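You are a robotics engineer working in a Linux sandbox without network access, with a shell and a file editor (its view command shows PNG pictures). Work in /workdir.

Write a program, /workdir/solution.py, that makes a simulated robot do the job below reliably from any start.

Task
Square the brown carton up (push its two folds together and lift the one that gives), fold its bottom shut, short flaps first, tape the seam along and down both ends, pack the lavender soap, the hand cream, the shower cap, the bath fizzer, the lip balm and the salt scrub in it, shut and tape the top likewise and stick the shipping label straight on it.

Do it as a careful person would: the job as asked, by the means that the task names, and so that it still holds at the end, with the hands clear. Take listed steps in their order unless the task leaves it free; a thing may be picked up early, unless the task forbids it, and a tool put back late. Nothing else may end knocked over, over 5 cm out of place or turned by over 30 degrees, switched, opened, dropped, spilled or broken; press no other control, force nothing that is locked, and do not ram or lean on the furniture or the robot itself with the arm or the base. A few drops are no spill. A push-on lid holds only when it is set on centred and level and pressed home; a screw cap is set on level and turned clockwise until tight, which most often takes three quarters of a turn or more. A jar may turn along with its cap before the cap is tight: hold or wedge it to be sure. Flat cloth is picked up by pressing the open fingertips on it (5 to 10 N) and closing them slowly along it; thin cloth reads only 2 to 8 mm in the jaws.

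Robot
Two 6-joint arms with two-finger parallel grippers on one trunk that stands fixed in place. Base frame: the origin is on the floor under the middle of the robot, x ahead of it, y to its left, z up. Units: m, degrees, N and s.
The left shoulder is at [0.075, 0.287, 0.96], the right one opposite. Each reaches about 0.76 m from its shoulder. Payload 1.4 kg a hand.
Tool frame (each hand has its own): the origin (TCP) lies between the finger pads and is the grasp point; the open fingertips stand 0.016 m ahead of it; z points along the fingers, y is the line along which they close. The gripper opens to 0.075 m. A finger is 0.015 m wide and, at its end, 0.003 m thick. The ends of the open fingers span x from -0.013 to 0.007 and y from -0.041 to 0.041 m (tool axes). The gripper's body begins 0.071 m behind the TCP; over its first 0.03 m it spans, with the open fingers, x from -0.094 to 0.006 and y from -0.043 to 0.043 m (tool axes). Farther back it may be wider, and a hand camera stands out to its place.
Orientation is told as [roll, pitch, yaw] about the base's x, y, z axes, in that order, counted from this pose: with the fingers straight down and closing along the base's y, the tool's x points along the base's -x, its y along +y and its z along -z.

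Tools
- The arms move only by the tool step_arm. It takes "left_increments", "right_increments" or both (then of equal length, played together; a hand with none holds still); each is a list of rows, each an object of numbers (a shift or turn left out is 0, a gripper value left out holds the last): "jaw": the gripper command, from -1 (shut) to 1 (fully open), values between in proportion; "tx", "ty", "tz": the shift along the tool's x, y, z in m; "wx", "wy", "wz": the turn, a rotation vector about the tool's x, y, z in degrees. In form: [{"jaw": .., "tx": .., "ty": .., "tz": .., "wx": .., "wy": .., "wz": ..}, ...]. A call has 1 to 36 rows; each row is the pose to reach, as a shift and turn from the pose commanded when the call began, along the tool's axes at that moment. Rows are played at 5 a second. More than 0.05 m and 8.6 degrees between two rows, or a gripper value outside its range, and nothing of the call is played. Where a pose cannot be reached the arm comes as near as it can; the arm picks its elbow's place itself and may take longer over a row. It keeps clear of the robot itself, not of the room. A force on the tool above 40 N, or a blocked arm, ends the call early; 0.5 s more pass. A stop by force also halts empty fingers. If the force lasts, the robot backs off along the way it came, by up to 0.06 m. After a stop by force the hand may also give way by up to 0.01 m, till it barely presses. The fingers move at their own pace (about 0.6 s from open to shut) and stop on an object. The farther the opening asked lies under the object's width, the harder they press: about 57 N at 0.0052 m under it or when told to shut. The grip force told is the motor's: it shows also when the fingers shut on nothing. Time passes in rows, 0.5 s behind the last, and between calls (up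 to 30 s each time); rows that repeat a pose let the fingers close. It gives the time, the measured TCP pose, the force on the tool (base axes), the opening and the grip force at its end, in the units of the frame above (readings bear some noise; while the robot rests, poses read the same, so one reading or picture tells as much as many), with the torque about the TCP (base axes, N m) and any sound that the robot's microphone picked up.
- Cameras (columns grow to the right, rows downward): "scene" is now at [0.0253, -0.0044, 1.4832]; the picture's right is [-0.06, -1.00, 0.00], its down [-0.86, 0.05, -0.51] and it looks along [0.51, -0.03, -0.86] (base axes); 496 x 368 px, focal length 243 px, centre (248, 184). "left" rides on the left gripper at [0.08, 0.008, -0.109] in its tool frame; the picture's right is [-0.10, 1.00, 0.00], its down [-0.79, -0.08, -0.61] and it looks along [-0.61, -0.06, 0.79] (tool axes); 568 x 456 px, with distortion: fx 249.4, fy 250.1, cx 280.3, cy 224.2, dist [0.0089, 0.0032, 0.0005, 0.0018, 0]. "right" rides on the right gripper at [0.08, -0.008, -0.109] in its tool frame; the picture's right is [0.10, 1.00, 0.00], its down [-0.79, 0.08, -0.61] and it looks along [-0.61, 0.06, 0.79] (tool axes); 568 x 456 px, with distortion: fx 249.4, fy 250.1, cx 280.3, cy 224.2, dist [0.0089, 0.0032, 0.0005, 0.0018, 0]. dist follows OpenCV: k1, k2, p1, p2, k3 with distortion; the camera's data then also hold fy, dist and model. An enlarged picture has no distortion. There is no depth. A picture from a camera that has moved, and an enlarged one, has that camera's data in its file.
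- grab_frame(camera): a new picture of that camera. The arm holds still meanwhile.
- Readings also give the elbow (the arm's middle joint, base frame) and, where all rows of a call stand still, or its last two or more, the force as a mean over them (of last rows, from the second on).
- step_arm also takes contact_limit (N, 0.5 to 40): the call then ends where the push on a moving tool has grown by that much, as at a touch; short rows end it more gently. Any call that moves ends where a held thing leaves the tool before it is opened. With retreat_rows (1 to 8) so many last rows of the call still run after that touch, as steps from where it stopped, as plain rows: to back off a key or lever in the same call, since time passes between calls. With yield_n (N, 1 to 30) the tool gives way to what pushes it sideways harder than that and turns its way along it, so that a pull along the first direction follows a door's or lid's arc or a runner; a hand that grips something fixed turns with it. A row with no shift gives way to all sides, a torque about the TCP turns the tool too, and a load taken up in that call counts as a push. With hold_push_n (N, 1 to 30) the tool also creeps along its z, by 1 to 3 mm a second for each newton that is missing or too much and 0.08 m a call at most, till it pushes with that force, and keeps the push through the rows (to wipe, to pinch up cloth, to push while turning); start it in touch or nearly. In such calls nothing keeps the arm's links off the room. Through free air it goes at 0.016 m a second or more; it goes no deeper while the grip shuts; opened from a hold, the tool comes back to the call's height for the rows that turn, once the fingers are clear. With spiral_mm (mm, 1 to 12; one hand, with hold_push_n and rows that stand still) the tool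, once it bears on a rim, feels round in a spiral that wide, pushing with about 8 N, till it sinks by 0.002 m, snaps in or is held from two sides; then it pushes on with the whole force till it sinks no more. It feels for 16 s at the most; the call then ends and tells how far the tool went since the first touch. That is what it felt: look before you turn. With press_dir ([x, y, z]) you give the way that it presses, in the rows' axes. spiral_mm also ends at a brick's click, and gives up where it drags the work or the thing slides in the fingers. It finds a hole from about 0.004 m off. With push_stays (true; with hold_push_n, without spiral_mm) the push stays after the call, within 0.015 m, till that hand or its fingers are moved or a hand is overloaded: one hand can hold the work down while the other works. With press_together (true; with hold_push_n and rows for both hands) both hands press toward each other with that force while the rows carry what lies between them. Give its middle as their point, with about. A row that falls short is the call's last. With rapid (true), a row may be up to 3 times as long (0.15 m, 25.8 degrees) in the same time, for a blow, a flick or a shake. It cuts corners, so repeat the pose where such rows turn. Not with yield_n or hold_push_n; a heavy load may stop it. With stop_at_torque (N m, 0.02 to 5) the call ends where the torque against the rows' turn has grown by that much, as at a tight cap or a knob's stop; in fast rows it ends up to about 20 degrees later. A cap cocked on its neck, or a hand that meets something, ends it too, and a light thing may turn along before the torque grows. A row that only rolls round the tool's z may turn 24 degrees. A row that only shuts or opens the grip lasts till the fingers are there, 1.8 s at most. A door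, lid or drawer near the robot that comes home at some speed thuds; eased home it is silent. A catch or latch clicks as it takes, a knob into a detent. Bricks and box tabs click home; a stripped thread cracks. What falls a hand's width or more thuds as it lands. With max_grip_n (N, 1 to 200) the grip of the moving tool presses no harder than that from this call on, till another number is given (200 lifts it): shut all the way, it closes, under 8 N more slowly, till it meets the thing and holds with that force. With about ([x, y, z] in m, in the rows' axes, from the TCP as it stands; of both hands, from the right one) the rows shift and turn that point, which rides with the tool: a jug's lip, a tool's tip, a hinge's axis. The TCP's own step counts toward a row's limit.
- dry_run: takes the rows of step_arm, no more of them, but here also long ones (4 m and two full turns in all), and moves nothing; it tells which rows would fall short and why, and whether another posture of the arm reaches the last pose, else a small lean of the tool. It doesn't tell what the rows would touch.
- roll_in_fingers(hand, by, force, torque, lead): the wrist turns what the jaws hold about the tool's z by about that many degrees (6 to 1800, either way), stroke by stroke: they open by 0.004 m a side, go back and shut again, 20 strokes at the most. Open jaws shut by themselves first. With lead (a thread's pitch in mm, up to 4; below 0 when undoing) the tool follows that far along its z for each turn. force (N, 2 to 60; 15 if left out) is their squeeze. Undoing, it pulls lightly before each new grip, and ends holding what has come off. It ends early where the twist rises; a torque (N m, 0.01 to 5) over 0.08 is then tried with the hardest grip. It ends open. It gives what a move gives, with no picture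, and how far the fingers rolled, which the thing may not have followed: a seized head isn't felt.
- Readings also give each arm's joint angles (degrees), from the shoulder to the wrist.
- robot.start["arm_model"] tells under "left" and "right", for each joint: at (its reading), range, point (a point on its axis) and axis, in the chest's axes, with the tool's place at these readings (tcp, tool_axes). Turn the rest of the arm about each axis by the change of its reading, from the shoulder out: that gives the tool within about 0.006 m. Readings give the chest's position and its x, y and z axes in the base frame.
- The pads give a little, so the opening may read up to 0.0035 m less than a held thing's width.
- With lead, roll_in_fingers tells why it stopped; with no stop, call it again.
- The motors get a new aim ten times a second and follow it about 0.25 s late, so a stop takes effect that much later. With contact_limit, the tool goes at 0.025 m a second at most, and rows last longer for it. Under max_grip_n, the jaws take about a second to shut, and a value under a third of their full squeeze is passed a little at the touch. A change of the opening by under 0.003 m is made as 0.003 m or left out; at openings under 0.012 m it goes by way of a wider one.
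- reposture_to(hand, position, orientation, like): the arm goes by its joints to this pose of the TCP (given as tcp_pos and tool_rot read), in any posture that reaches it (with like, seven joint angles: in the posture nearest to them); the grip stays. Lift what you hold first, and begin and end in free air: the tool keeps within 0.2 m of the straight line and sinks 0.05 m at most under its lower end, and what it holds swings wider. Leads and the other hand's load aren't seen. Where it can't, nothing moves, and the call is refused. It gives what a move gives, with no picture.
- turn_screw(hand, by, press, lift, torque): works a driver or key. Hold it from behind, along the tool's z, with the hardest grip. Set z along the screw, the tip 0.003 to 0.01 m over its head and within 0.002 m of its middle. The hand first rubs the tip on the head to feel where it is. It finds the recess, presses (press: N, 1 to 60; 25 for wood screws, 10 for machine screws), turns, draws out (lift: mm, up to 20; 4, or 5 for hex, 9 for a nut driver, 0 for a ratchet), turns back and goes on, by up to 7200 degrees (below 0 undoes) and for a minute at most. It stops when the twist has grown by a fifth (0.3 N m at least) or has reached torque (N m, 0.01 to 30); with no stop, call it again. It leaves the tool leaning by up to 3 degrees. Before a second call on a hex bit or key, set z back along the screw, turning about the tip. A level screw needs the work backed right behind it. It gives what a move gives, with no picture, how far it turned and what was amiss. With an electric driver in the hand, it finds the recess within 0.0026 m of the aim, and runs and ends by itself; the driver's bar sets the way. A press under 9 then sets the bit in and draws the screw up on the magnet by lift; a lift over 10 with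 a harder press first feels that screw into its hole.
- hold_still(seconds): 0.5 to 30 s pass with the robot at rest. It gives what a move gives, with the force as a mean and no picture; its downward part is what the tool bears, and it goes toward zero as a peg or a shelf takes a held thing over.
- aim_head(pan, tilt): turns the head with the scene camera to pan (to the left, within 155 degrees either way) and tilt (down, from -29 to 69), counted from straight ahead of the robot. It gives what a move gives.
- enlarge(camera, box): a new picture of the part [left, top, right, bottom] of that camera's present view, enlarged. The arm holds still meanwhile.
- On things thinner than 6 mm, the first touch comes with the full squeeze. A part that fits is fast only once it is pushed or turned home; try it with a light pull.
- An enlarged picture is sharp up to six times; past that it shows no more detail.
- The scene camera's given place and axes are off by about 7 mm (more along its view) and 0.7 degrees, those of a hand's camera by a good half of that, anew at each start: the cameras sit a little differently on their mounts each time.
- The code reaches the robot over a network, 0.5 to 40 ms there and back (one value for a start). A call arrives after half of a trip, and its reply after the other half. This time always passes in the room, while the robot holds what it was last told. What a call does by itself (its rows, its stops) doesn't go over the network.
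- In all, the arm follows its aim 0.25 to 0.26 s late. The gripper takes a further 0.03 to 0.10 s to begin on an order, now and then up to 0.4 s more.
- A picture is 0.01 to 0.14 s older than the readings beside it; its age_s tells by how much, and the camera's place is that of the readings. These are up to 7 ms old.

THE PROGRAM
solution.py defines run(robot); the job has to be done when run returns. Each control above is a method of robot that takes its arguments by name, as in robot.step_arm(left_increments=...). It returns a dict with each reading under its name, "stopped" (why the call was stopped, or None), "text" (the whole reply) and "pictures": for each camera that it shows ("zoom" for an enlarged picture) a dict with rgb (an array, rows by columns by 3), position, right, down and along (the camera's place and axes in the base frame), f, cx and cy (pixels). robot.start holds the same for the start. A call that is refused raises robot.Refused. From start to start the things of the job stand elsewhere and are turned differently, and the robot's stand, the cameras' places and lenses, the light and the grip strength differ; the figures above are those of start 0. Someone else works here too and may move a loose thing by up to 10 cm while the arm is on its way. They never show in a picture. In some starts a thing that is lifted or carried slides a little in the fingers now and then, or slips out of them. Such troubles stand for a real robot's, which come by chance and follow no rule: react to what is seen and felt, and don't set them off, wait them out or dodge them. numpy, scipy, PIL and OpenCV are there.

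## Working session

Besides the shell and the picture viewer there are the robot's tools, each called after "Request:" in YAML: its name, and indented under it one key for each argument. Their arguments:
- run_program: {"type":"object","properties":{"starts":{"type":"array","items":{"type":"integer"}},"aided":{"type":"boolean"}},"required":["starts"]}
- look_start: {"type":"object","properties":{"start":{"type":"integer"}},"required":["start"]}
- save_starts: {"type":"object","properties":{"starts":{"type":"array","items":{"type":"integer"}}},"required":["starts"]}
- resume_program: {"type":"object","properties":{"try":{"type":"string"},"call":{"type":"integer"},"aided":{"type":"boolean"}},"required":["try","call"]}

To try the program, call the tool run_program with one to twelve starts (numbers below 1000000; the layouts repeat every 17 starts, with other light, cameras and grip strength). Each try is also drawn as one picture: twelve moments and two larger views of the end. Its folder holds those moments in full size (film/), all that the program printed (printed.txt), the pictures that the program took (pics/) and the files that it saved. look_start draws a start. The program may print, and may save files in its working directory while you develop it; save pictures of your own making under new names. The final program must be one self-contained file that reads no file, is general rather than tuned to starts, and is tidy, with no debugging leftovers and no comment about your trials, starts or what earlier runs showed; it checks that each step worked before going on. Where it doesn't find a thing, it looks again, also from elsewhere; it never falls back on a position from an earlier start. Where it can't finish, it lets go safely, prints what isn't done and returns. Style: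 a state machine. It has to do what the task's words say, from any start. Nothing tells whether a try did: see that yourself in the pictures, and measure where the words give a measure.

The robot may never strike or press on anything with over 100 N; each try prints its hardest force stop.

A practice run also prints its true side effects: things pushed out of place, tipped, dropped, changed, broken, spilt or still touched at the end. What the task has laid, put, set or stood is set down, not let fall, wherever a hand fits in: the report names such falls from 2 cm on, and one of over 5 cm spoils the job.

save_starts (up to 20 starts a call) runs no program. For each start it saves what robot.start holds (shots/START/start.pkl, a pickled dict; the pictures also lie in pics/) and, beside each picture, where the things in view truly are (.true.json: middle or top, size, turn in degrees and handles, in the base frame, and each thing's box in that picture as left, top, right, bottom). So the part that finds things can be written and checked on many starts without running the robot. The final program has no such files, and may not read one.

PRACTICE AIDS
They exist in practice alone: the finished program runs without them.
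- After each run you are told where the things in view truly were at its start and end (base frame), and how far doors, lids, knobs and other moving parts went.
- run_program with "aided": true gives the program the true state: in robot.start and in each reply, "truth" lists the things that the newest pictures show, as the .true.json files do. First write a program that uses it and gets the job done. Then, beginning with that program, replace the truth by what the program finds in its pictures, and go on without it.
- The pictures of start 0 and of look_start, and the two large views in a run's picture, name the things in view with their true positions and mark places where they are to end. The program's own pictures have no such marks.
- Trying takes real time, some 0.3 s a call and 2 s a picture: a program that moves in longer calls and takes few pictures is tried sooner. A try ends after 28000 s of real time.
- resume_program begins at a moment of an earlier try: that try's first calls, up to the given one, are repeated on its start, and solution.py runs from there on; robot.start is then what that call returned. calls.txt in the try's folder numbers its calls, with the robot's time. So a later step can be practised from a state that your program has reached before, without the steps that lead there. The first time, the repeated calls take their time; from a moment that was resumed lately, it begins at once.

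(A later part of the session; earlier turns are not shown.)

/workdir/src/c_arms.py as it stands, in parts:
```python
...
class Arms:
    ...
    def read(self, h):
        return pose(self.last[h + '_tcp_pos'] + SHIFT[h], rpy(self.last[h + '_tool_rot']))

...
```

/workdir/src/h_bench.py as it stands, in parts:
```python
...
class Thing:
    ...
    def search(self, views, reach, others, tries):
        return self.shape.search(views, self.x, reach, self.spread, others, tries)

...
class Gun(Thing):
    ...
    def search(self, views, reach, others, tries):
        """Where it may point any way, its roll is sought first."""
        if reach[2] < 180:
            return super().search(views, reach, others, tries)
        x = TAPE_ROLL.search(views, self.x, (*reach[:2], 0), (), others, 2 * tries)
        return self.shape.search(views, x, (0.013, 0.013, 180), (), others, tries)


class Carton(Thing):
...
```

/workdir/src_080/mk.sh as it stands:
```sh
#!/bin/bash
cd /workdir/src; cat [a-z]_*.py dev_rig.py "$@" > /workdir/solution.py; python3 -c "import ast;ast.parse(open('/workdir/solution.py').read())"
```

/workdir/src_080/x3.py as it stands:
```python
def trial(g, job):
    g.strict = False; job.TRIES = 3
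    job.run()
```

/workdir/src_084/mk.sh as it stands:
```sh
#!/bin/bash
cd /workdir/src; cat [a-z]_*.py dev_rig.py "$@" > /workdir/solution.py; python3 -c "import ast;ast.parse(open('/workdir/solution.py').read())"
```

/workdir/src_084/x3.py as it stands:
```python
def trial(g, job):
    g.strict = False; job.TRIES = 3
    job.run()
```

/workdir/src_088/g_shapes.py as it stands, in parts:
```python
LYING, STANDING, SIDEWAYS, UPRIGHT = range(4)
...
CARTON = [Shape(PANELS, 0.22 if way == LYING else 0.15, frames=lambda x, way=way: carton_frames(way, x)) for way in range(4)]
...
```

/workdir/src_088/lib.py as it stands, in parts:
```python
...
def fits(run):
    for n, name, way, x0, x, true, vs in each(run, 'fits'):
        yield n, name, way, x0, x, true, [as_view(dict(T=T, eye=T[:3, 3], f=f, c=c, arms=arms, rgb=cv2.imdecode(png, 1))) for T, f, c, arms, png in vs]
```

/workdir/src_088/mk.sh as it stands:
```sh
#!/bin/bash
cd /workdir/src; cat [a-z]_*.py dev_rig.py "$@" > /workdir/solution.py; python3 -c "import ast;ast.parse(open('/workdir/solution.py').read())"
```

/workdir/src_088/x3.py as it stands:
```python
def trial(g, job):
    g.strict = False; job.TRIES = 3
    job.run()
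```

```bash
cd /workdir/src; cp -r /workdir/src /workdir/src_090; ls /workdir/runs | tail -22; cat > /tmp/reg.py <<'E'
import sys
exec(open('/workdir/src/lib.py').read())
bad=0; tot=0
for run in sys.argv[1:]:
    for n,name,way,x0,x,true,views in fits(run):
        if name!='carton' or way not in (STANDING,UPRIGHT) or true is None or len(views)>1: continue
        if np.all(x[4:8]>85): continue
        c=Carton(); c.shape=CARTON[way]; c.x=np.r_[x[:4],np.maximum(x[4:8],-9),x[8:]]
        y=c.search(views,(0.013,0.013,6),[],1); tot+=1
        if np.abs(y[4:8]-x[4:8]).max()>7:
            bad+=1; print(run,n,way,'old',x[4:8].round(),'new',y[4:8].round(),'true',true[4:8].round(),flush=True)
print(bad,tot)
E
export OMP_NUM_THREADS=1; (timeout 500 python3 /tmp/reg.py 089_start17 089_start22 > /tmp/r1.txt 2>&1 & timeout 500 python3 /tmp/reg.py 089_start19 089_start23 > /tmp/r2.txt 2>&1; wait); cat /tmp/r1.txt /tmp/r2.txt
```

```text
079_start3
079_start4
079_start7
080_start12
081_start21
081_start30
081_start31
081_start33
082_start33
083_start33
084_start18
084_start25
084_start31
084_start33
085_start25
086_start31
087_start25
088_start31
089_start17
089_start19
089_start22
089_start23
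089_start22 332 1 old [77. 42. 78. 17.] new [16. 42. 74. 15.] true [nan nan nan nan]
089_start22 346 1 old [68.  0. 66. 27.] new [ 68.   0.  67. -56.] true [ 67.   0.  67. -52.]
089_start22 428 1 old [67.  1. 61. 95.] new [68.  1. 59. 87.] true [ nan  -2.  67. -51.]
3 64
0 47
```

```bash
cd /workdir/src; ./mk.sh x3.py; wc /workdir/solution.py
```

```text
  2776  19790 145181 /workdir/solution.py
```

Request:
run_program:
  starts: [26,27,28,32]

```text
start 26: the program ran to its end; ended at 1173 s after 898 calls; force stops 0; side effects: lavender soap was let fall 2 cm into its place; picture: runs/090_start26/film.png
truly, at the start (base frame, m): lavender soap middle [0.305, -0.203, 0.758], turned -107.0 degrees; brown carton inside top [0.336, 0.148, 0.818], turned -74.0 degrees; hand cream middle [0.379, -0.247, 0.759], turned -113.0 degrees; shower cap middle [0.466, -0.257, 0.757], turned -107.0 degrees; bath fizzer middle [0.426, -0.365, 0.762], turned -113.0 degrees; lip balm middle [0.344, -0.343, 0.754], turned -110.0 degrees; salt scrub middle [0.271, -0.303, 0.762], turned -110.0 degrees; shipping label middle [0.543, 0.267, 0.815], turned -98.0 degrees; gift tray middle [0.367, -0.28, 0.745], turned -110.0 degrees; brown carton front bottom flap middle [0.294, 0.136, 0.742], turned to 0.0 degrees (shut 90.0, open 0.0); brown carton left bottom flap middle [0.288, 0.171, 0.748], turned to 0.0 degrees (shut 90.0, open 0.0); brown carton back bottom flap middle [0.334, -0.008, 0.751], turned to 0.0 degrees (shut 90.0, open 0.0); brown carton right bottom flap middle [0.347, -0.041, 0.744], turned to -0.0 degrees (shut 90.0, open 0.0); brown carton left wall middle [0.37, 0.194, 0.748], turned to 2.0 degrees (shut 90.0, open 0.0); brown carton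 back wall middle [0.419, 0.015, 0.751], turned to 178.0 degrees (shut 90.0, open 0.0); brown carton front top flap middle [0.465, 0.184, 0.742], turned to 0.0 degrees (shut 90.0, open 0.0)
truly, at the end (base frame, m): brown carton middle [0.365, 0.07, 0.792], turned 38.0 degrees; shipping label middle [0.394, 0.037, 0.845], turned -52.0 degrees; red tape gun middle [0.379, 0.476, 0.769], turned -12.0 degrees
truly, parts that move: brown carton front bottom flap turns from 90 (shut) to 0 (open) degrees: 0 at the start, -1.9 to 90.3 on the way, 90 at the end; brown carton left bottom flap turns from 90 (shut) to 0 (open) degrees: 0 at the start, 0 to 129 on the way, 89.7 at the end; brown carton back bottom flap turns from 90 (shut) to 0 (open) degrees: 0 at the start, -11.1 to 90.3 on the way, 90 at the end; brown carton right bottom flap turns from 90 (shut) to 0 (open) degrees: -0 at the start, -0 to 127.4 on the way, 89.7 at the end; brown carton left wall turns from 90 (shut) to 0 (open) degrees: 2 at the start, 2 to 135 on the way, 89.1 at the end; brown carton back wall turns from 90 (shut) to 0 (open) degrees: 178 at the start, 45 to 178 on the way, 90.9 at the end; brown carton front top flap turns from 90 (shut) to 0 (open) degrees: 0 at the start, -1.3 to 90.3 on the way, 90.2 at the end; brown carton back top flap turns from 90 (shut) to 0 (open) degrees: 0 at the start, -1.4 to 90.3 on the way, 89.9 at the end
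The job is done.

start 27: the program ran to its end; ended at 1238 s after 959 calls; force stops 0; side effects: none; picture: runs/090_start27/film.png
truly, at the start (base frame, m): lavender soap middle [0.496, -0.384, 0.758], turned 74.0 degrees; brown carton inside top [0.373, 0.109, 0.818], turned -103.0 degrees; hand cream middle [0.42, -0.342, 0.759], turned 68.0 degrees; shower cap middle [0.334, -0.333, 0.757], turned 74.0 degrees; bath fizzer middle [0.371, -0.224, 0.762], turned 68.0 degrees; lip balm middle [0.454, -0.245, 0.754], turned 71.0 degrees; salt scrub middle [0.527, -0.284, 0.762], turned 71.0 degrees; shipping label middle [0.603, 0.25, 0.815], turned -94.0 degrees; brown carton front bottom flap middle [0.33, 0.119, 0.742], turned to 0.0 degrees (shut 90.0, open 0.0); brown carton left bottom flap middle [0.342, 0.152, 0.748], turned to 0.0 degrees (shut 90.0, open 0.0); brown carton back bottom flap middle [0.297, -0.027, 0.751], turned to 0.0 degrees (shut 90.0, open 0.0); brown carton right bottom flap middle [0.293, -0.062, 0.744], turned to -0.0 degrees (shut 90.0, open 0.0); brown carton left wall middle [0.425, 0.133, 0.748], turned to 2.0 degrees (shut 90.0, open 0.0); brown carton back wall middle [0.383, -0.047, 0.751], turned to 178.0 degrees (shut 90.0, open 0.0); gift tray middle [0.432, -0.309, 0.745], turned 71.0 degrees; brown carton right wall middle [0.376, -0.081, 0.744], turned to 2.0 degrees (shut 90.0, open 0.0)
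truly, at the end (base frame, m): brown carton middle [0.363, 0.072, 0.792], turned 35.0 degrees; shipping label middle [0.391, 0.04, 0.845], turned -55.0 degrees
truly, parts that move: brown carton front bottom flap turns from 90 (shut) to 0 (open) degrees: 0 at the start, -1.4 to 90.3 on the way, 90 at the end; brown carton left bottom flap turns from 90 (shut) to 0 (open) degrees: 0 at the start, -0.2 to 127.4 on the way, 89.7 at the end; brown carton back bottom flap turns from 90 (shut) to 0 (open) degrees: 0 at the start, -10.6 to 90.3 on the way, 90 at the end; brown carton right bottom flap turns from 90 (shut) to 0 (open) degrees: -0 at the start, -0 to 128.9 on the way, 89.7 at the end; brown carton left wall turns from 90 (shut) to 0 (open) degrees: 2 at the start, 2 to 135 on the way, 89 at the end; brown carton back wall turns from 90 (shut) to 0 (open) degrees: 178 at the start, 45 to 178 on the way, 91 at the end; brown carton right wall turns from 90 (shut) to 0 (open) degrees: 2 at the start, 2 to 135 on the way, 89 at the end; brown carton right top flap turns from 90 (shut) to 0 (open) degrees: -0 at the start, -25.2 to 133.1 on the way, 89.9 at the end
Trouble with standing it on end: the flap is not between the fingers
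The job is done.

start 28: the program ran to its end; ended at 1283 s after 997 calls; force stops 0; side effects: none; picture: runs/090_start28/film.png
truly, at the start (base frame, m): lavender soap middle [0.336, -0.424, 0.758], turned -1.0 degrees; brown carton inside top [0.382, 0.14, 0.818], turned -79.0 degrees; hand cream middle [0.356, -0.34, 0.759], turned -7.0 degrees; shower cap middle [0.342, -0.254, 0.757], turned -1.0 degrees; bath fizzer middle [0.457, -0.262, 0.762], turned -7.0 degrees; lip balm middle [0.459, -0.347, 0.754], turned -4.0 degrees; salt scrub middle [0.441, -0.428, 0.762], turned -4.0 degrees; shipping label middle [0.589, 0.221, 0.815], turned -99.0 degrees; brown carton front bottom flap middle [0.339, 0.132, 0.742], turned to 0.0 degrees (shut 90.0, open 0.0); brown carton left bottom flap middle [0.336, 0.167, 0.748], turned to 0.0 degrees (shut 90.0, open 0.0); brown carton back bottom flap middle [0.367, -0.015, 0.751], turned to 0.0 degrees (shut 90.0, open 0.0); brown carton left wall middle [0.419, 0.183, 0.748], turned to 2.0 degrees (shut 90.0, open 0.0); brown carton back wall middle [0.454, 0.001, 0.751], turned to 178.0 degrees (shut 90.0, open 0.0); brown carton right bottom flap middle [0.377, -0.049, 0.744], turned to -0.0 degrees (shut 90.0, open 0.0); brown carton right wall middle [0.461, -0.034, 0.744], turned to 2.0 degrees (shut 90.0, open 0.0); brown carton left top flap middle [0.503, 0.199, 0.748], turned to 0.0 degrees (shut 90.0, open 0.0)
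truly, at the end (base frame, m): brown carton middle [0.366, 0.08, 0.792], turned 34.0 degrees; shipping label middle [0.394, 0.045, 0.845], turned -56.0 degrees
truly, parts that move: brown carton front bottom flap turns from 90 (shut) to 0 (open) degrees: 0 at the start, -1.4 to 90.3 on the way, 90 at the end; brown carton left bottom flap turns from 90 (shut) to 0 (open) degrees: 0 at the start, 0 to 129.6 on the way, 89.7 at the end; brown carton back bottom flap turns from 90 (shut) to 0 (open) degrees: 0 at the start, -34.2 to 90.3 on the way, 90 at the end; brown carton left wall turns from 90 (shut) to 0 (open) degrees: 2 at the start, 2 to 135 on the way, 89.1 at the end; brown carton back wall turns from 90 (shut) to 0 (open) degrees: 178 at the start, 45 to 178 on the way, 90.9 at the end; brown carton right bottom flap turns from 90 (shut) to 0 (open) degrees: -0 at the start, -0 to 126.7 on the way, 89.7 at the end; brown carton right wall turns from 90 (shut) to 0 (open) degrees: 2 at the start, 2 to 135 on the way, 89.1 at the end; brown carton left top flap turns from 90 (shut) to 0 (open) degrees: 0 at the start, -4.8 to 134.3 on the way, 90 at the end
Trouble with squaring the carton up: the carton has not opened
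Trouble with packing: something has slipped from the right hand
The job is done.

start 32: the program ran to its end; ended at 198 s after 186 calls; force stops 2, the hardest at 53 N; side effects: none; picture: runs/090_start32/film.png
truly, at the start (base frame, m): lavender soap middle [0.244, -0.321, 0.758], turned 18.0 degrees; brown carton inside top [0.245, 0.23, 0.818], turned -90.0 degrees; hand cream middle [0.236, -0.235, 0.759], turned 12.0 degrees; shower cap middle [0.195, -0.158, 0.757], turned 18.0 degrees; bath fizzer middle [0.306, -0.128, 0.762], turned 12.0 degrees; lip balm middle [0.336, -0.208, 0.754], turned 15.0 degrees; salt scrub middle [0.344, -0.291, 0.762], turned 15.0 degrees; shipping label middle [0.489, 0.355, 0.815], turned -90.0 degrees; brown carton right wall middle [0.29, 0.045, 0.744], turned to 2.0 degrees (shut 90.0, open 0.0); brown carton right bottom flap middle [0.205, 0.045, 0.744], turned to -0.0 degrees (shut 90.0, open 0.0); brown carton back wall middle [0.29, 0.08, 0.751], turned to 178.0 degrees (shut 90.0, open 0.0); brown carton back bottom flap middle [0.201, 0.08, 0.751], turned to 0.0 degrees (shut 90.0, open 0.0); brown carton back top flap middle [0.379, 0.08, 0.751], turned to 0.0 degrees (shut 90.0, open 0.0); gift tray middle [0.27, -0.226, 0.745], turned 15.0 degrees; brown carton left wall middle [0.29, 0.265, 0.748], turned to 2.0 degrees (shut 90.0, open 0.0); brown carton front top flap middle [0.379, 0.23, 0.742], turned to 0.0 degrees (shut 90.0, open 0.0)
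truly, at the end (base frame, m): lavender soap middle [0.244, -0.321, 0.758], turned 18.0 degrees; brown carton inside top [0.243, 0.201, 0.818], turned -74.0 degrees; hand cream middle [0.236, -0.235, 0.759], turned 12.0 degrees; shower cap middle [0.195, -0.158, 0.757], turned 18.0 degrees; bath fizzer middle [0.306, -0.128, 0.762], turned 12.0 degrees; lip balm middle [0.336, -0.208, 0.754], turned 15.0 degrees; salt scrub middle [0.344, -0.291, 0.762], turned 15.0 degrees; shipping label middle [0.489, 0.355, 0.815], turned -90.0 degrees; red tape gun middle [0.306, 0.515, 0.769], turned 0.0 degrees
truly, parts that move: brown carton right wall turns from 90 (shut) to 0 (open) degrees: 2 at the start, 2 to 2 on the way, 2 at the end; brown carton right bottom flap turns from 90 (shut) to 0 (open) degrees: -0 at the start, -0 to -0 on the way, -0 at the end; brown carton back wall turns from 90 (shut) to 0 (open) degrees: 178 at the start, 178 to 178 on the way, 178 at the end; brown carton back bottom flap turns from 90 (shut) to 0 (open) degrees: 0 at the start, 0 to 0 on the way, 0 at the end; brown carton back top flap turns from 90 (shut) to 0 (open) degrees: 0 at the start, 0 to 0 on the way, 0 at the end; brown carton left wall turns from 90 (shut) to 0 (open) degrees: 2 at the start, 2 to 2.1 on the way, 2 at the end; brown carton front top flap turns from 90 (shut) to 0 (open) degrees: 0 at the start, 0 to 0 on the way, 0 at the end; brown carton front bottom flap turns from 90 (shut) to 0 (open) degrees: 0 at the start, 0 to 0 on the way, 0 at the end
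Trouble with making room round the carton: stopped in row 5 (left hand): the force on the tool passed its limit at 50 N (the readings are from after the stop); the commanded pose is now the measured one
Trouble with making room round the carton: stopped in row 4 (left hand): the force on the tool passed its limit at 53 N (the readings are from after the stop); the commanded pose is now the measured one
Trouble with squaring the carton up: an arm is in the way of the other
Trouble with squaring the carton up: an arm is in the way of the other
Trouble with squaring the carton up: an arm is in the way of the other
Not done: squaring the carton up, and all that comes after it.
```

```bash
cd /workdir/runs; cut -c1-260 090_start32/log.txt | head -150
```

```text
== calibrate call 2 t 1 cpu 0
   adjust 3732 median 0.42 [170 177 181  85 136 133 156 128  27 140  60  75 134 111 115 201  41  91  91 111 165 153  42 179  79] rest [0.3 0.5 0.4 1.3 1.5 1.9] [0 1 3 3 1 1 1 2 1 2 1 1 2 1 4 2 2 3 3 2 2 1 2 2 3]
   adjust 4735 median 0.5 [219 183 161  87 129 149 160 149  32 147  74 104 149 108 119 195  74 101 113 114 174 157  54 186  76] rest [0.4 0.7 0.5 1.7 1.8 2. ] [0 1 3 3 1 2 2 2 2 3 1 1 2 1 5 3 3 4 3 3 2 2 5 2 4]
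   calib head [  0 -10  -8] [-0.94 -0.66 -0.34] left [ 7 -4  8] [ 0.4   0.47  0.15  0.87  1.67 -0.91] [ 2  1 -8] [0 0 1] right [-1  1  8] [-0.04  0.44  0.33 -1.13  0.15 -0.54] [-5 -1  0] [ 0  0 -1]
== survey call 45 t 61 cpu 7
      [46] see tape gun: 342 524 -1 r0.88 n242 
      [47] see tape gun: 343 524 -1 r0.87 n243 
      [48] see label feeder: 487 353 -0 r0.88 n203 
      [49] see label feeder: 487 353 -0 r0.84 n203 
      [50] see carton: 292 230 -0 3 0 0 0 -0 r0.71 n262 
      [51] see carton: 288 228 -0 1 1 0 0 -0 r0.63 n265 
      [52] see tray: 268 -229 15 r0.80 n99 
      [53] see tray: 270 -229 15 r0.79 n102 
      [54] see leaflet: 616 154 0 r0.82 n230 
      [55] see leaflet: 615 154 0 r0.80 n230 
      [56] see lavender soap: 244 -324 19 0 0 0 r0.72 n116 
      [57] see lavender soap: 244 -324 18 0 0 0 r0.80 n116 
      [58] see hand cream: 236 -237 12 0 0 0 r0.83 n116 
      [59] see hand cream: 236 -237 13 0 0 0 r0.86 n117 
      [60] see salt scrub: 345 -293 0 0 0 0 r0.77 n67 
      [61] see salt scrub: 345 -293 0 0 0 0 r0.70 n67 
      [62] see shower cap: 196 -160 18 0 0 0 r0.87 n48 
      [63] see shower cap: 195 -160 18 0 0 0 r0.91 n48 
      [64] see bath fizzer: 306 -130 12 0 0 0 r0.84 n88 
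      [65] see bath fizzer: 306 -130 11 0 0 0 r0.92 n88 
      [66] see lip balm: 336 -210 0 0 0 0 r0.70 n58 
      [67] see lip balm: 336 -210 0 0 0 0 r0.66 n58 
   edge [ 0.1285  0.5994 -0.388 ] 0.12848709368441086
== lay_out call 68 t 61 cpu 20
   lay out [ 0.2883  0.2282 -0.1168] (np.float64(0.015), np.float64(8.803570985002272)) -> [ 0.3069  0.2298 24.8513  0.143 ] 3.215780576279891
   choose slide_flat left 12 room 17 clear 16 apart 60
   choose slide_flat right 21 room 14 clear 25 apart 60
      [71] see carton: 290 229 -0 1 0 0 -0 -0 r0.48 n194 
      [72] see carton: 291 229 0 2 1 0 -0 1 r0.55 n384 (147) (152) 
[76] pressed l [-1 79 14] e[-1 -1  6] 0d F[  4  -5 -28] w0 | r [  -2 -200   18] e[-2  0  6] 1d F[ -2   5 -16] w0
[80] slid l [-6 74 14] e[-6 -6  6] 2d F[ 0 -1 -7] w0 | r [ -10 -202   16] e[-10  -2   4] 2d F[ 2  0 -8] w0
      [82] see carton: 287 213 16 -0 1 0 -0 2 r0.56 n289 (118) (95) 
== lay_out call 82 t 101 cpu 22
   lay out [ 0.2873  0.2131 16.2158] (np.float64(0.15), np.float64(9.183869473623192)) -> [ 0.3325  0.2173 17.92    0.1448] 2.448129778309012
   choose slide_flat left 32 room 18 clear 25 apart 60
   choose slide_flat right 6 room 31 clear 27 apart 60
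      [85] see carton: 286 218 16 -0 1 1 -1 0 r0.55 n184 
      [86] see carton: 288 213 16 -1 1 0 -1 0 r0.48 n472 (150) (155) 
   call 89 | stopped in row 5 (left hand): the force on the tool passed its limit at 50 N (the readings are from after the stop); the commanded pose is now the measured one
TROUBLE lay_out stopped in row 5 (left hand): the force on the tool passed its limit at 50 N (the readings are from after the stop); the commanded pose is now the measured one
[89]  l [278 241 755] e[0 0 0] 0d F[  4  -4 -22] w0 | r [328  70 757] e[0 0 0] 0d F[ 0  1 -2] w0
   choose back_off left 2 room 22 clear 27 apart 60
   choose back_off right 0 room 49 clear 29 apart 60
      [96] see tape gun: 343 524 -1 r0.87 n243 
      [97] see label feeder: 487 353 -0 r0.83 n203 
      [98] see carton: 288 214 16 -2 2 -0 -1 1 r0.58 n332 
      [99] see tray: 270 -229 15 r0.82 n102 
      [100] see leaflet: 615 154 0 r0.82 n230 
      [101] see lavender soap: 244 -324 18 0 0 0 r0.79 n116 
      [102] see hand cream: 236 -237 12 0 0 0 r0.86 n117 
      [103] see salt scrub: 345 -293 0 0 0 0 r0.69 n67 
      [104] see salt scrub: 345 -293 0 0 0 0 r0.69 n134 (72) (73) 
      [105] see shower cap: 195 -160 18 0 0 0 r0.91 n48 
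      [106] see bath fizzer: 306 -130 12 0 0 0 r0.92 n88 
      [107] see lip balm: 336 -210 0 0 0 0 r0.64 n58 
      [108] see lip balm: 336 -210 0 0 0 0 r0.64 n116 (56) (57) 
== lay_out call 108 t 123 cpu 29
   lay out [ 0.2876  0.2141 16.2992] (np.float64(0.15), np.float64(9.06362941248797)) -> [ 0.3329  0.2183 18.0034  0.1448] 2.4530982675479795
   choose slide_flat left 32 room 19 clear 26 apart 60
   choose slide_flat right 6 room 31 clear 27 apart 60
      [111] see carton: 287 213 16 -2 2 -0 -2 0 r0.52 n218 
      [112] see carton: 287 213 16 -2 2 -0 -2 0 r0.51 n436 (158) (151) 
   call 115 | stopped in row 4 (left hand): the force on the tool passed its limit at 53 N (the readings are from after the stop); the commanded pose is now the measured one
TROUBLE lay_out stopped in row 4 (left hand): the force on the tool passed its limit at 53 N (the readings are from after the stop); the commanded pose is now the measured one
[115]  l [278 242 755] e[0 0 0] 0d F[  5  -4 -24] w0 | r [328  70 757] e[0 0 0] 0d F[ 1  3 -2] w0
   choose back_off left 2 room 22 clear 27 apart 60
   choose back_off right 0 room 49 clear 30 apart 60
      [122] see tape gun: 343 524 -1 r0.87 n243 
      [123] see label feeder: 487 353 -0 r0.84 n203 
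      [124] see carton: 288 214 16 -2 3 -1 -2 0 r0.59 n319 
      [125] see tray: 270 -228 15 r0.77 n102 
      [126] see leaflet: 615 154 0 r0.83 n230 
      [127] see lavender soap: 244 -324 18 0 0 0 r0.79 n116 
      [128] see hand cream: 236 -237 12 0 0 0 r0.86 n117 
      [129] see salt scrub: 345 -293 0 0 0 0 r0.70 n67 
      [130] see salt scrub: 345 -293 0 0 0 0 r0.69 n134 (73) (73) 
      [131] see shower cap: 195 -160 19 0 0 0 r0.90 n48 
      [132] see bath fizzer: 306 -130 12 0 0 0 r0.91 n88 
      [133] see lip balm: 336 -210 0 0 0 0 r0.64 n58 
      [134] see lip balm: 336 -210 0 0 0 0 r0.65 n116 (57) (58) 
== lay_out call 134 t 156 cpu 36
   lay out [ 0.2877  0.2137 16.3119] (np.float64(0.15), np.float64(9.049802164634901)) -> [ 0.3329  0.218  18.0161  0.1448] 2.5093716171354723
== square call 134 t 156 cpu 36
   choose push_folds left 2 room 16 clear -15 apart 60
   call 135 | left hand out of reach, approached as far as the arm can: row 11 (row 11: the arm would meet the robot's body; short by 0.024 m and 3.0 degrees)
TROUBLE square an arm is in the way of the other
[135]  l [256 359 788] e[0 0 0] 0d F[ 0 -1  0] w0 | r [ 100 -620  984] e[0 0 0] 0d F[1 1 0] w0
      [139] see tape gun: 343 524 -1 r0.87 n243 
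      [140] see label feeder: 487 353 -0 r0.83 n203 
      [141] see carton: 288 213 16 -3 3 -2 -3 1 r0.51 n354 
      [142] see carton: 288 214 16 -3 3 -2 -3 2 r0.54 n710 (261) (276) 
      [143] see tray: 270 -228 15 r0.80 n102 
      [144] see leaflet: 615 154 0 r0.82 n230 
      [145] see lavender soap: 244 -324 18 0 0 0 r0.80 n116 
      [146] see hand cream: 236 -237 12 0 0 0 r0.85 n117 
      [147] see salt scrub: 345 -293 0 0 0 0 r0.70 n67 
      [148] see salt scrub: 345 -293 0 0 0 0 r0.69 n134 (73) (73) 
      [149] see shower cap: 195 -160 18 0 0 0 r0.90 n48 
      [150] see bath fizzer: 306 -130 12 0 0 0 r0.91 n88 
      [151] see lip balm: 336 -210 0 0 0 0 r0.63 n58 
      [152] see lip balm: 336 -210 0 0 0 0 r0.64 n116 (57) (57) 
== square call 152 t 167 cpu 42
   choose push_folds left 2 room 16 clear -15 apart 60
   call 153 | left hand out of reach, approached as far as the arm can: row 11 (row 11: the arm would meet the robot's body; short by 0.02 m and 3.0 degrees)
TROUBLE square an arm is in the way of the other
[153]  l [256 355 788] e[0 0 0] 0d F[-1 -1  0] w0 | r [ 100 -620  984] e[0 0 0] 0d F[0 0 0] w0
      [157] see tape gun: 343 524 -1 r0.86 n243 
      [158] see label feeder: 487 353 -0 r0.83 n203 
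      [159] see carton: 288 214 16 -2 4 -2 -3 2 r0.53 n355 
      [160] see carton: 288 214 16 -2 4 -3 -3 2 r0.55 n702 (276) (280) 
      [161] see tray: 270 -228 15 r0.80 n102 
      [162] see leaflet: 615 154 0 r0.82 n230 
      [163] see lavender soap: 244 -324 18 0 0 0 r0.79 n116 
      [164] see hand cream: 236 -237 12 0 0 0 r0.87 n117 
      [165] see salt scrub: 345 -293 0 0 0 0 r0.70 n67 
      [166] see shower cap: 195 -160 18 0 0 0 r0.89 n48 
      [167] see bath fizzer: 306 -130 12 0 0 0 r0.91 n88 
      [168] see lip balm: 336 -210 0 0 0 0 r0.64 n58 
      [169] see lip balm: 336 -210 0 0 0 0 r0.65 n116 (57) (58) 
== square call 169 t 181 cpu 48
   choose push_folds left 2 room 17 clear -15 apart 60
   call 170 | left hand out of reach, approached as far as the arm can: row 11 (row 11: the arm would meet the robot's body; short by 0.025 m and 3.0 degrees)
TROUBLE square an arm is in the way of the other
[170]  l [258 361 788] e[0 0 0] 0d F[-1 -2  2] w0 | r [ 100 -620  984] e[0 0 0] 0d F[0 0 0] w0
      [174] see tape gun: 343 524 -1 r0.86 n243 
      [175] see label feeder: 487 353 -0 r0.83 n203 
      [176] see carton: 288 214 16 -3 4 -3 -4 2 r0.55 n352 
      [177] see tray: 270 -228 15 r0.81 n101 
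      [178] see leaflet: 615 154 0 r0.82 n230 
      [179] see lavender soap: 244 -324 18 0 0 0 r0.79 n116 
      [180] see hand cream: 236 -237 12 0 0 0 r0.86 n117 
      [181] see salt scrub: 345 -293 0 0 0 0 r0.69 n67 
      [182] see salt scrub: 345 -293 0 0 0 0 r0.69 n134 (72) (72) 
      [183] see shower cap: 195 -160 18 0 0 0 r0.91 n48 
      [184] see bath fizzer: 306 -130 11 0 0 0 r0.92 n88 
      [185] see lip balm: 336 -210 0 0 0 0 r0.63 n58 
      [186] see lip balm: 336 -210 0 0 0 0 r0.65 n116 (57) (58) 
```

```bash
cd /workdir/src; cat i_square.py
```

```text
# ---------------------------------------------------- squaring the carton up

# The angle between the walls, the push on the folds, and how much of the sideways shift has been made.
SQUARING = ((2, 26, 0), (5, 26, 0), (9, 23, 0), (15, 17, 0), (25, 12, 0), (40, 8.5, 0), (55, 6, 0), (70, 5, 0), (85, 4.5, 0),
            (88, 4.5, 0.33), (92, 4.5, 0.67), (100, 3.5, 1))
FORK = 0.045


def corner(angle):
    """The fold that gives, in the frame of the lying carton."""
    return V(0, -HALF[0] - 2 * HALF[1] * cos(angle), CARD + 2 * HALF[1] * sin(angle))


def outline(angle):
    """Points round the ends and the middle of the lying carton."""
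    ring = np.array([HALF[0] * Y, -HALF[0] * Y, corner(angle), corner(angle) + 2 * HALF[0] * Y])
    ring = np.concatenate([np.linspace(a, b, 7, endpoint=False) for a, b in zip(ring, np.roll(ring, 1, 0))])
    return np.concatenate([ring + X * x for x in (-WALL / 2 - FLAP, 0, WALL / 2 + FLAP)])


def on_fold(h, angle, lean=0, pitch=0):
    """A shut tool on its fold: the left one low at the fold that stays, the right one just under the one that rises."""
    if h == 'left':
        up = np.interp(angle, (55, 70, 85, 92), (0, 0.002, 0.012, 0.015))
        return tip([0, HALF[0] + 0.4 * up, 0.0015 + up], leaning(np.interp(angle, (70, 100), (-35, -44)), pitch))
    under = spin(0, -12) @ V(0, np.interp(angle, (0, 60), (0.002, 0.006)), np.interp(angle, (10, 50), (0.005, 0.012)))
    return tip(corner(angle) - under, leaning(5 + lean * np.interp(angle, (40, 90), (0, 1)), pitch))


def fork(angle, pitch=0):
    """The right tool astride the raised fold, with a finger on the top wall and one on the side wall."""
    steep = max(angle, 68)
    along = FORK * cos(22) - CARD / sin(steep) + (FORK * sin(22) - CARD) * cos(steep) / sin(steep)
    return tip(corner(angle) + V(0, along, CARD), leaning(22, pitch), FORK / 2)


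def flap_edge(shape, x, flap):
    """A frame in the middle of a flap's free edge, with x into the flap and z out of its outer face."""
    return shape.frames(x[None])[0, 4 + flap] @ pose(FLAP * Z, np.column_stack([-Z, Y, X]))


def on_flap(h, spot, side, flip, depth=0.022, slope=0):
    """A tool round a flap's edge, in the edge's frame: at a spot along it, turned inward by side, and sloping down."""
    return pose([0, -SIDE[h] * spot, 0.008 * slope / 42], spin(1, slope)) @ tip(depth * X, spin(2, -SIDE[h] * side) @ axes(X, x=flip * Y))


def squaring_cost(g, rows):
    """For rows of x, y, heading of the flat carton and of its later shift to the right: how much room the squaring lacks."""
    F, shut = flat(*rows.T[:3]), hand_balls(0)
    later = F @ flat(0, -np.maximum(rows[:, 3], 0), 0, 0)
    pushes = [('left', [shifted(on_fold('left', 2, 0, pitch), 0.018 * Y) for pitch in (0, 10)], shut),
              ('right', [shifted(on_fold('right', 2), -0.018 * Y)], shut), ('right', [on_fold('right', 70, 25, 10)], shut)]
    grips = [('right', [fork(135, 10)], hand_balls(FORK)),
             ('right', [pose(corner(78) + V(-WALL / 2 - FLAP, HALF[0], 0)) @ on_flap('right', -0.02, side, -1, -0.02, 48) for side in (10, 30)], hand_balls(0.056))]
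    rising = np.concatenate([outline(angle) for angle in (2, 45, 90)])
    return (crowding(g, g.carton, F, rising, pushes, 0.025) + crowding(g, g.carton, later, np.r_[outline(110), outline(135)], grips, 0.025)
            + (rows[:, 3] / 0.25) ** 2)


def best_shift(g):
    """The shift that suits the flat carton where it lies, and the cost."""
    rows = np.array([[*g.carton.x[:3], shift] for shift in np.linspace(0, 0.15, 11)])
    costs = squaring_cost(g, rows)
    return rows[costs.argmin(), 3], costs.min()


def squaring_place(g):
    here = np.r_[g.carton.x[:3], 0.05]
    return cheapest(lambda rows: squaring_cost(g, rows) + (((rows - here) / (0.25, 0.25, 70, 9)) ** 2).sum(1), here, (0.04, 0.04, 12, 0.04))


def slide_flat(g, goal):
    """Both hands press on the flat carton and slide it."""
    way, paths = [blend(g.carton.frame, goal, s) for s in np.linspace(0, 1, 5)], {}
    keys = [(y, about_z, lean) for y in (0, 0.05) for about_z in (-20, 0, 20, 40, 60) for lean in (10, 20, 30, 40)]
    for h, spot in zip(HANDS, (V(0, 0.08, 0.008), V(0, -0.15, 0.012))):
        options = [[F @ tip(spot - y * Y, spin(2, SIDE[h] * about_z) @ leaning(-SIDE[h] * lean, 8)) for F in way] for y, about_z, lean in keys]
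        options = [[shifted(P[0], 0.035 * Z)] + P for P in options]
        above, *paths[h] = options[choose(g, h, options, cost=V(*[y + abs(about_z) / 400 + abs(25 - lean) / 150 for y, about_z, lean in keys]))]
        g.travel(h, above, width=0)
    g.confirm(g.carton, slack=0.015)
    g.follow({h: [shifted(P[0], up * Z) for up in (0.015, 0.005)] for h, P in paths.items()}, v=0.05)
    g.push = dict.fromkeys(HANDS, -9 * Z)
    g.follow({h: [P[0]] * 2 for h, P in paths.items()}, v=0.03)
    g.show('pressed', F=way[0])  # dev
    g.drag = {h: 3 * unit(P[-1][:3, 3] - P[0][:3, 3] + 1e-6) for h, P in paths.items()}
    g.carton.expect(frame=goal)
    g.follow({h: P[1:] for h, P in paths.items()}, v=0.06, w=15, most=4)
    g.show('slid', F=goal)  # dev
    g.relax(*HANDS)
    g.move({h: shifted(g.aim[h], 0.04 * Z) for h in HANDS}, v=0.06)


def push_folds(g, shift, vigour):
    """The hands push the two folds together while the right one lifts its fold, till the walls are past square."""
    C, paths, out = g.carton.frame, {}, {}
    keys = [(lean, pitch) for lean in (0, 12, 25, 35) for pitch in (0, 5, 10)]
    for h in HANDS:
        options = [[C @ shifted(on_fold(h, angle, *key), -share * shift * Y) for angle, _, share in SQUARING] for key in keys]
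        paths[h], out[h] = options[choose(g, h, options, cost=V(*[lean / 150 + pitch / 80 for lean, pitch in keys]))], SIDE[h] * C[:3, 1]
        g.travel(h, shifted(paths[h][0], 0.018 * out[h] + 0.04 * Z), width=0)
    moved = g.confirm(g.carton)
    paths = {h: [moved @ T for T in P] for h, P in paths.items()}
    g.follow({h: [shifted(P[0], 0.018 * out[h] + up * Z) for up in (0.02, 0.008)] for h, P in paths.items()}, v=0.06)
    for h in HANDS:
        g.touch(h, -0.021 * Z, 4.5, 0.0035)
        table = tip_of(g.tcp(h))[2] - TABLE
        g.show('table', [h], F=C)  # dev
        if abs(table) > 0.009:
            raise Trouble('the table is not felt beside the fold')
        paths[h] = [shifted(T, table * Z) for T in paths[h]]
    g.move({h: shifted(P[0], 0.016 * out[h] + 0.006 * Z) for h, P in paths.items()}, v=0.05)
    g.follow({h: [shifted(P[0], off * out[h]) for off in (0.015, 0.011, 0.007)] for h, P in paths.items()}, v=0.05, most=4)
    g.move({h: shifted(P[0], -0.002 * out[h]) for h, P in paths.items()}, v=0.03, rest=1)
    g.show('in', F=C)  # dev
    for k, (angle, force, _) in enumerate(SQUARING):
        force *= vigour if angle < 20 else 1
        g.push = {'left': -force * (out['left'] + 0.25 * Z), 'right': -force * out['right'] - angle / 30 * Z}
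        g.move({h: P[k] for h, P in paths.items()}, v=0.06, rest=int(angle < 20))
        g.show(angle, F=C)  # dev
        if angle in (2, 15, 55, 100): g.snap(at(C, [0, -0.03, 0.06]), 2)  # dev
        stuck = angle == 40 and np.linalg.norm(tip_of(g.tcp('left')) - tip_of(g.tcp('right'))) > 0.366
        if stuck:
            g.move({'right': paths['right'][0]}, v=0.06)
            break
    else:
        g.carton.expect(frame=C @ pose(-shift * Y), angle=43)
    g.push = {h: np.zeros(3) for h in HANDS}
    if not stuck:
        g.move({'right': [shifted(T, shift * out['right']) for T in paths['right'][8:4:-1]]}, v=0.08)
    g.move({h: shifted(g.aim[h], 0.02 * out[h] + 0.01 * Z) for h in HANDS}, v=0.06)
    g.move({h: shifted(g.aim[h], 0.02 * out[h] + 0.04 * Z) for h in HANDS}, v=0.1)


def overbend(g):
    """The right hand bends the half open carton as far as it goes, so that it springs back to nearly square."""
    C, start = g.carton.frame, g.carton.angle
    left, angles = C[:3, 1], (start, *np.linspace(start + 8, 104, 5), 112, 120, 128, 135)
    options = [[C @ fork(angle, pitch) for angle in (*angles, 90, 80, 72)] for pitch in (0, 6, 12, 20)]
    path = options[choose(g, 'right', options, width=FORK, cost=V(0, 0.05, 0.1, 0.4))]
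    options = [[C @ tip([0, HALF[0] + y, z], leaning(-42, pitch)) for y, z in ((0.025, 0.03), (0.015, 0.008), (0.005, 0.008), (0.03, 0.03), (0.06, 0.09), (0.12, 0.14))]
               for pitch in (-10, 0, 10)]
    stop = options[choose(g, 'left', options, cost=V(0.1, 0, 0.1))]
    g.travel('left', stop[0], width=0)
    g.travel('right', shifted(path[0], 0.03 * Z - 0.015 * left), width=FORK)
    g.still_there(g.carton)
    g.follow({'left': stop[1], 'right': shifted(path[0], 0.004 * Z - 0.012 * left)}, v=0.06)
    g.move({'left': stop[2], 'right': path[0]}, v=0.05)
    for angle, T in zip(angles[1:], path[1:]):
        g.push['right'] = 3.5 * (angle < 105) * left - np.interp(angle, (70, 100), (1, 7)) * Z
        g.move({'right': T}, v=0.07, rest=int(angle in (104, 135)))
        if angle in (104, 135): g.show(angle, F=C); g.snap(at(C, [0, -0.03, 0.06]), 2)  # dev
        if angle == 104:
            g.move({'left': stop[3:]}, v=0.12)
    g.carton.expect(angle=77)
    g.push['right'] = -2 * Z
    g.move({'right': path[8:4:-1]}, v=0.06)
    g.push['right'] = np.zeros(3)
    g.move({'right': [shifted(T, 0.004 * k * Z) for k, T in enumerate(path[-3:])] + [shifted(path[-1], 0.05 * Z - 0.06 * left)]}, v=0.07)


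def stand_up(g, h, way, S):
    """A hand pinches the near flap of the lying carton's top wall, and stands the carton on its far end, at S."""
    carton, blocks = g.carton, g.boxes(g.carton)
    start = flap_edge(carton.shape, carton.x, RIGHT if way == STANDING else 4 + NEAR)
    body = at(inv(start), carton.shape.points(carton.x[None])[0][0, ::9])
    goal = np.r_[spot_of(S), carton.x[3:] if way == STANDING else SHUT_BELOW]
    end = flap_edge(CARTON[way], goal, RIGHT if way == STANDING else FAR)

    def lifted(E):
        P = at(E, body)
        ups = TABLE + np.arange(0.025, 0.11, 0.01) - P[:, 2].min()
        return shifted(E, Z * ups[np.argmax(np.minimum(clearance(P + ups[:, None, None] * Z, np.zeros(len(P)), blocks), 0.015))])

    ways = {slope: [lifted(blend(start @ pose(R=spin(1, slope)), end, s)) for s in np.linspace(0, 1, 7)] + [end] for slope in (26, 34, 42, 50, 57)}
    keys = [(spot, side, slope, flip) for spot in (-0.04, -0.02, 0, 0.02) for side in range(-10, 41, 10) for slope in ways for flip in (1, -1)]
    options = [[start @ on_flap(h, spot, side, flip, depth, slope) for depth in (-0.02, 0.022)] + [E @ on_flap(h, spot, side, flip) for E in ways[slope]]
               for spot, side, slope, flip in keys]
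    cost = V(*[3 * abs(spot + 0.01) + abs(side - 10) / 150 + abs(slope - 38) / 60 for spot, side, slope, _ in keys])
    best = choose(g, h, options, width=0.066, other=g.body(OTHER[h]), cost=cost)
    path, slope = options[best], keys[best][2]
    log('   stand', keys[best])  # dev
    g.travel(h, path[0], width=0.056 + 0.015 * (slope > 42))
    g.confirm(carton)
    g.follow({h: path[:2]})
    for width, ahead, up in ((0.04, 0.001, 0.006), (0.025, 0.004, 0.017), (0, 0.008, 0.033)):
        g.move({h: shifted(path[1], slope / 42 * (ahead * start[:3, 0] + up * Z))}, v=0.03, rest=2, width={h: width})
    g.show('pinched', [h]); g.snap(start[:3, 3], 2)  # dev
    if not 0.0015 < g.width(h) < 0.007:
        raise Trouble('the flap is not between the fingers')
    g.load[h] = Load(mass=0.09)
    carton.expect(way, S)
    g.move({h: path[2:-1]}, v=0.11, w=35)
    g.follow({h: [shifted(path[-1], up * Z) for up in (0.028, 0.022)]}, v=0.05)
    g.touch(h, -0.03 * Z, 5, 0.005)
    g.show('stood', [h]); g.snap(end[:3, 3], 2)  # dev
    g.load[h] = EMPTY
    release(g, h)
```

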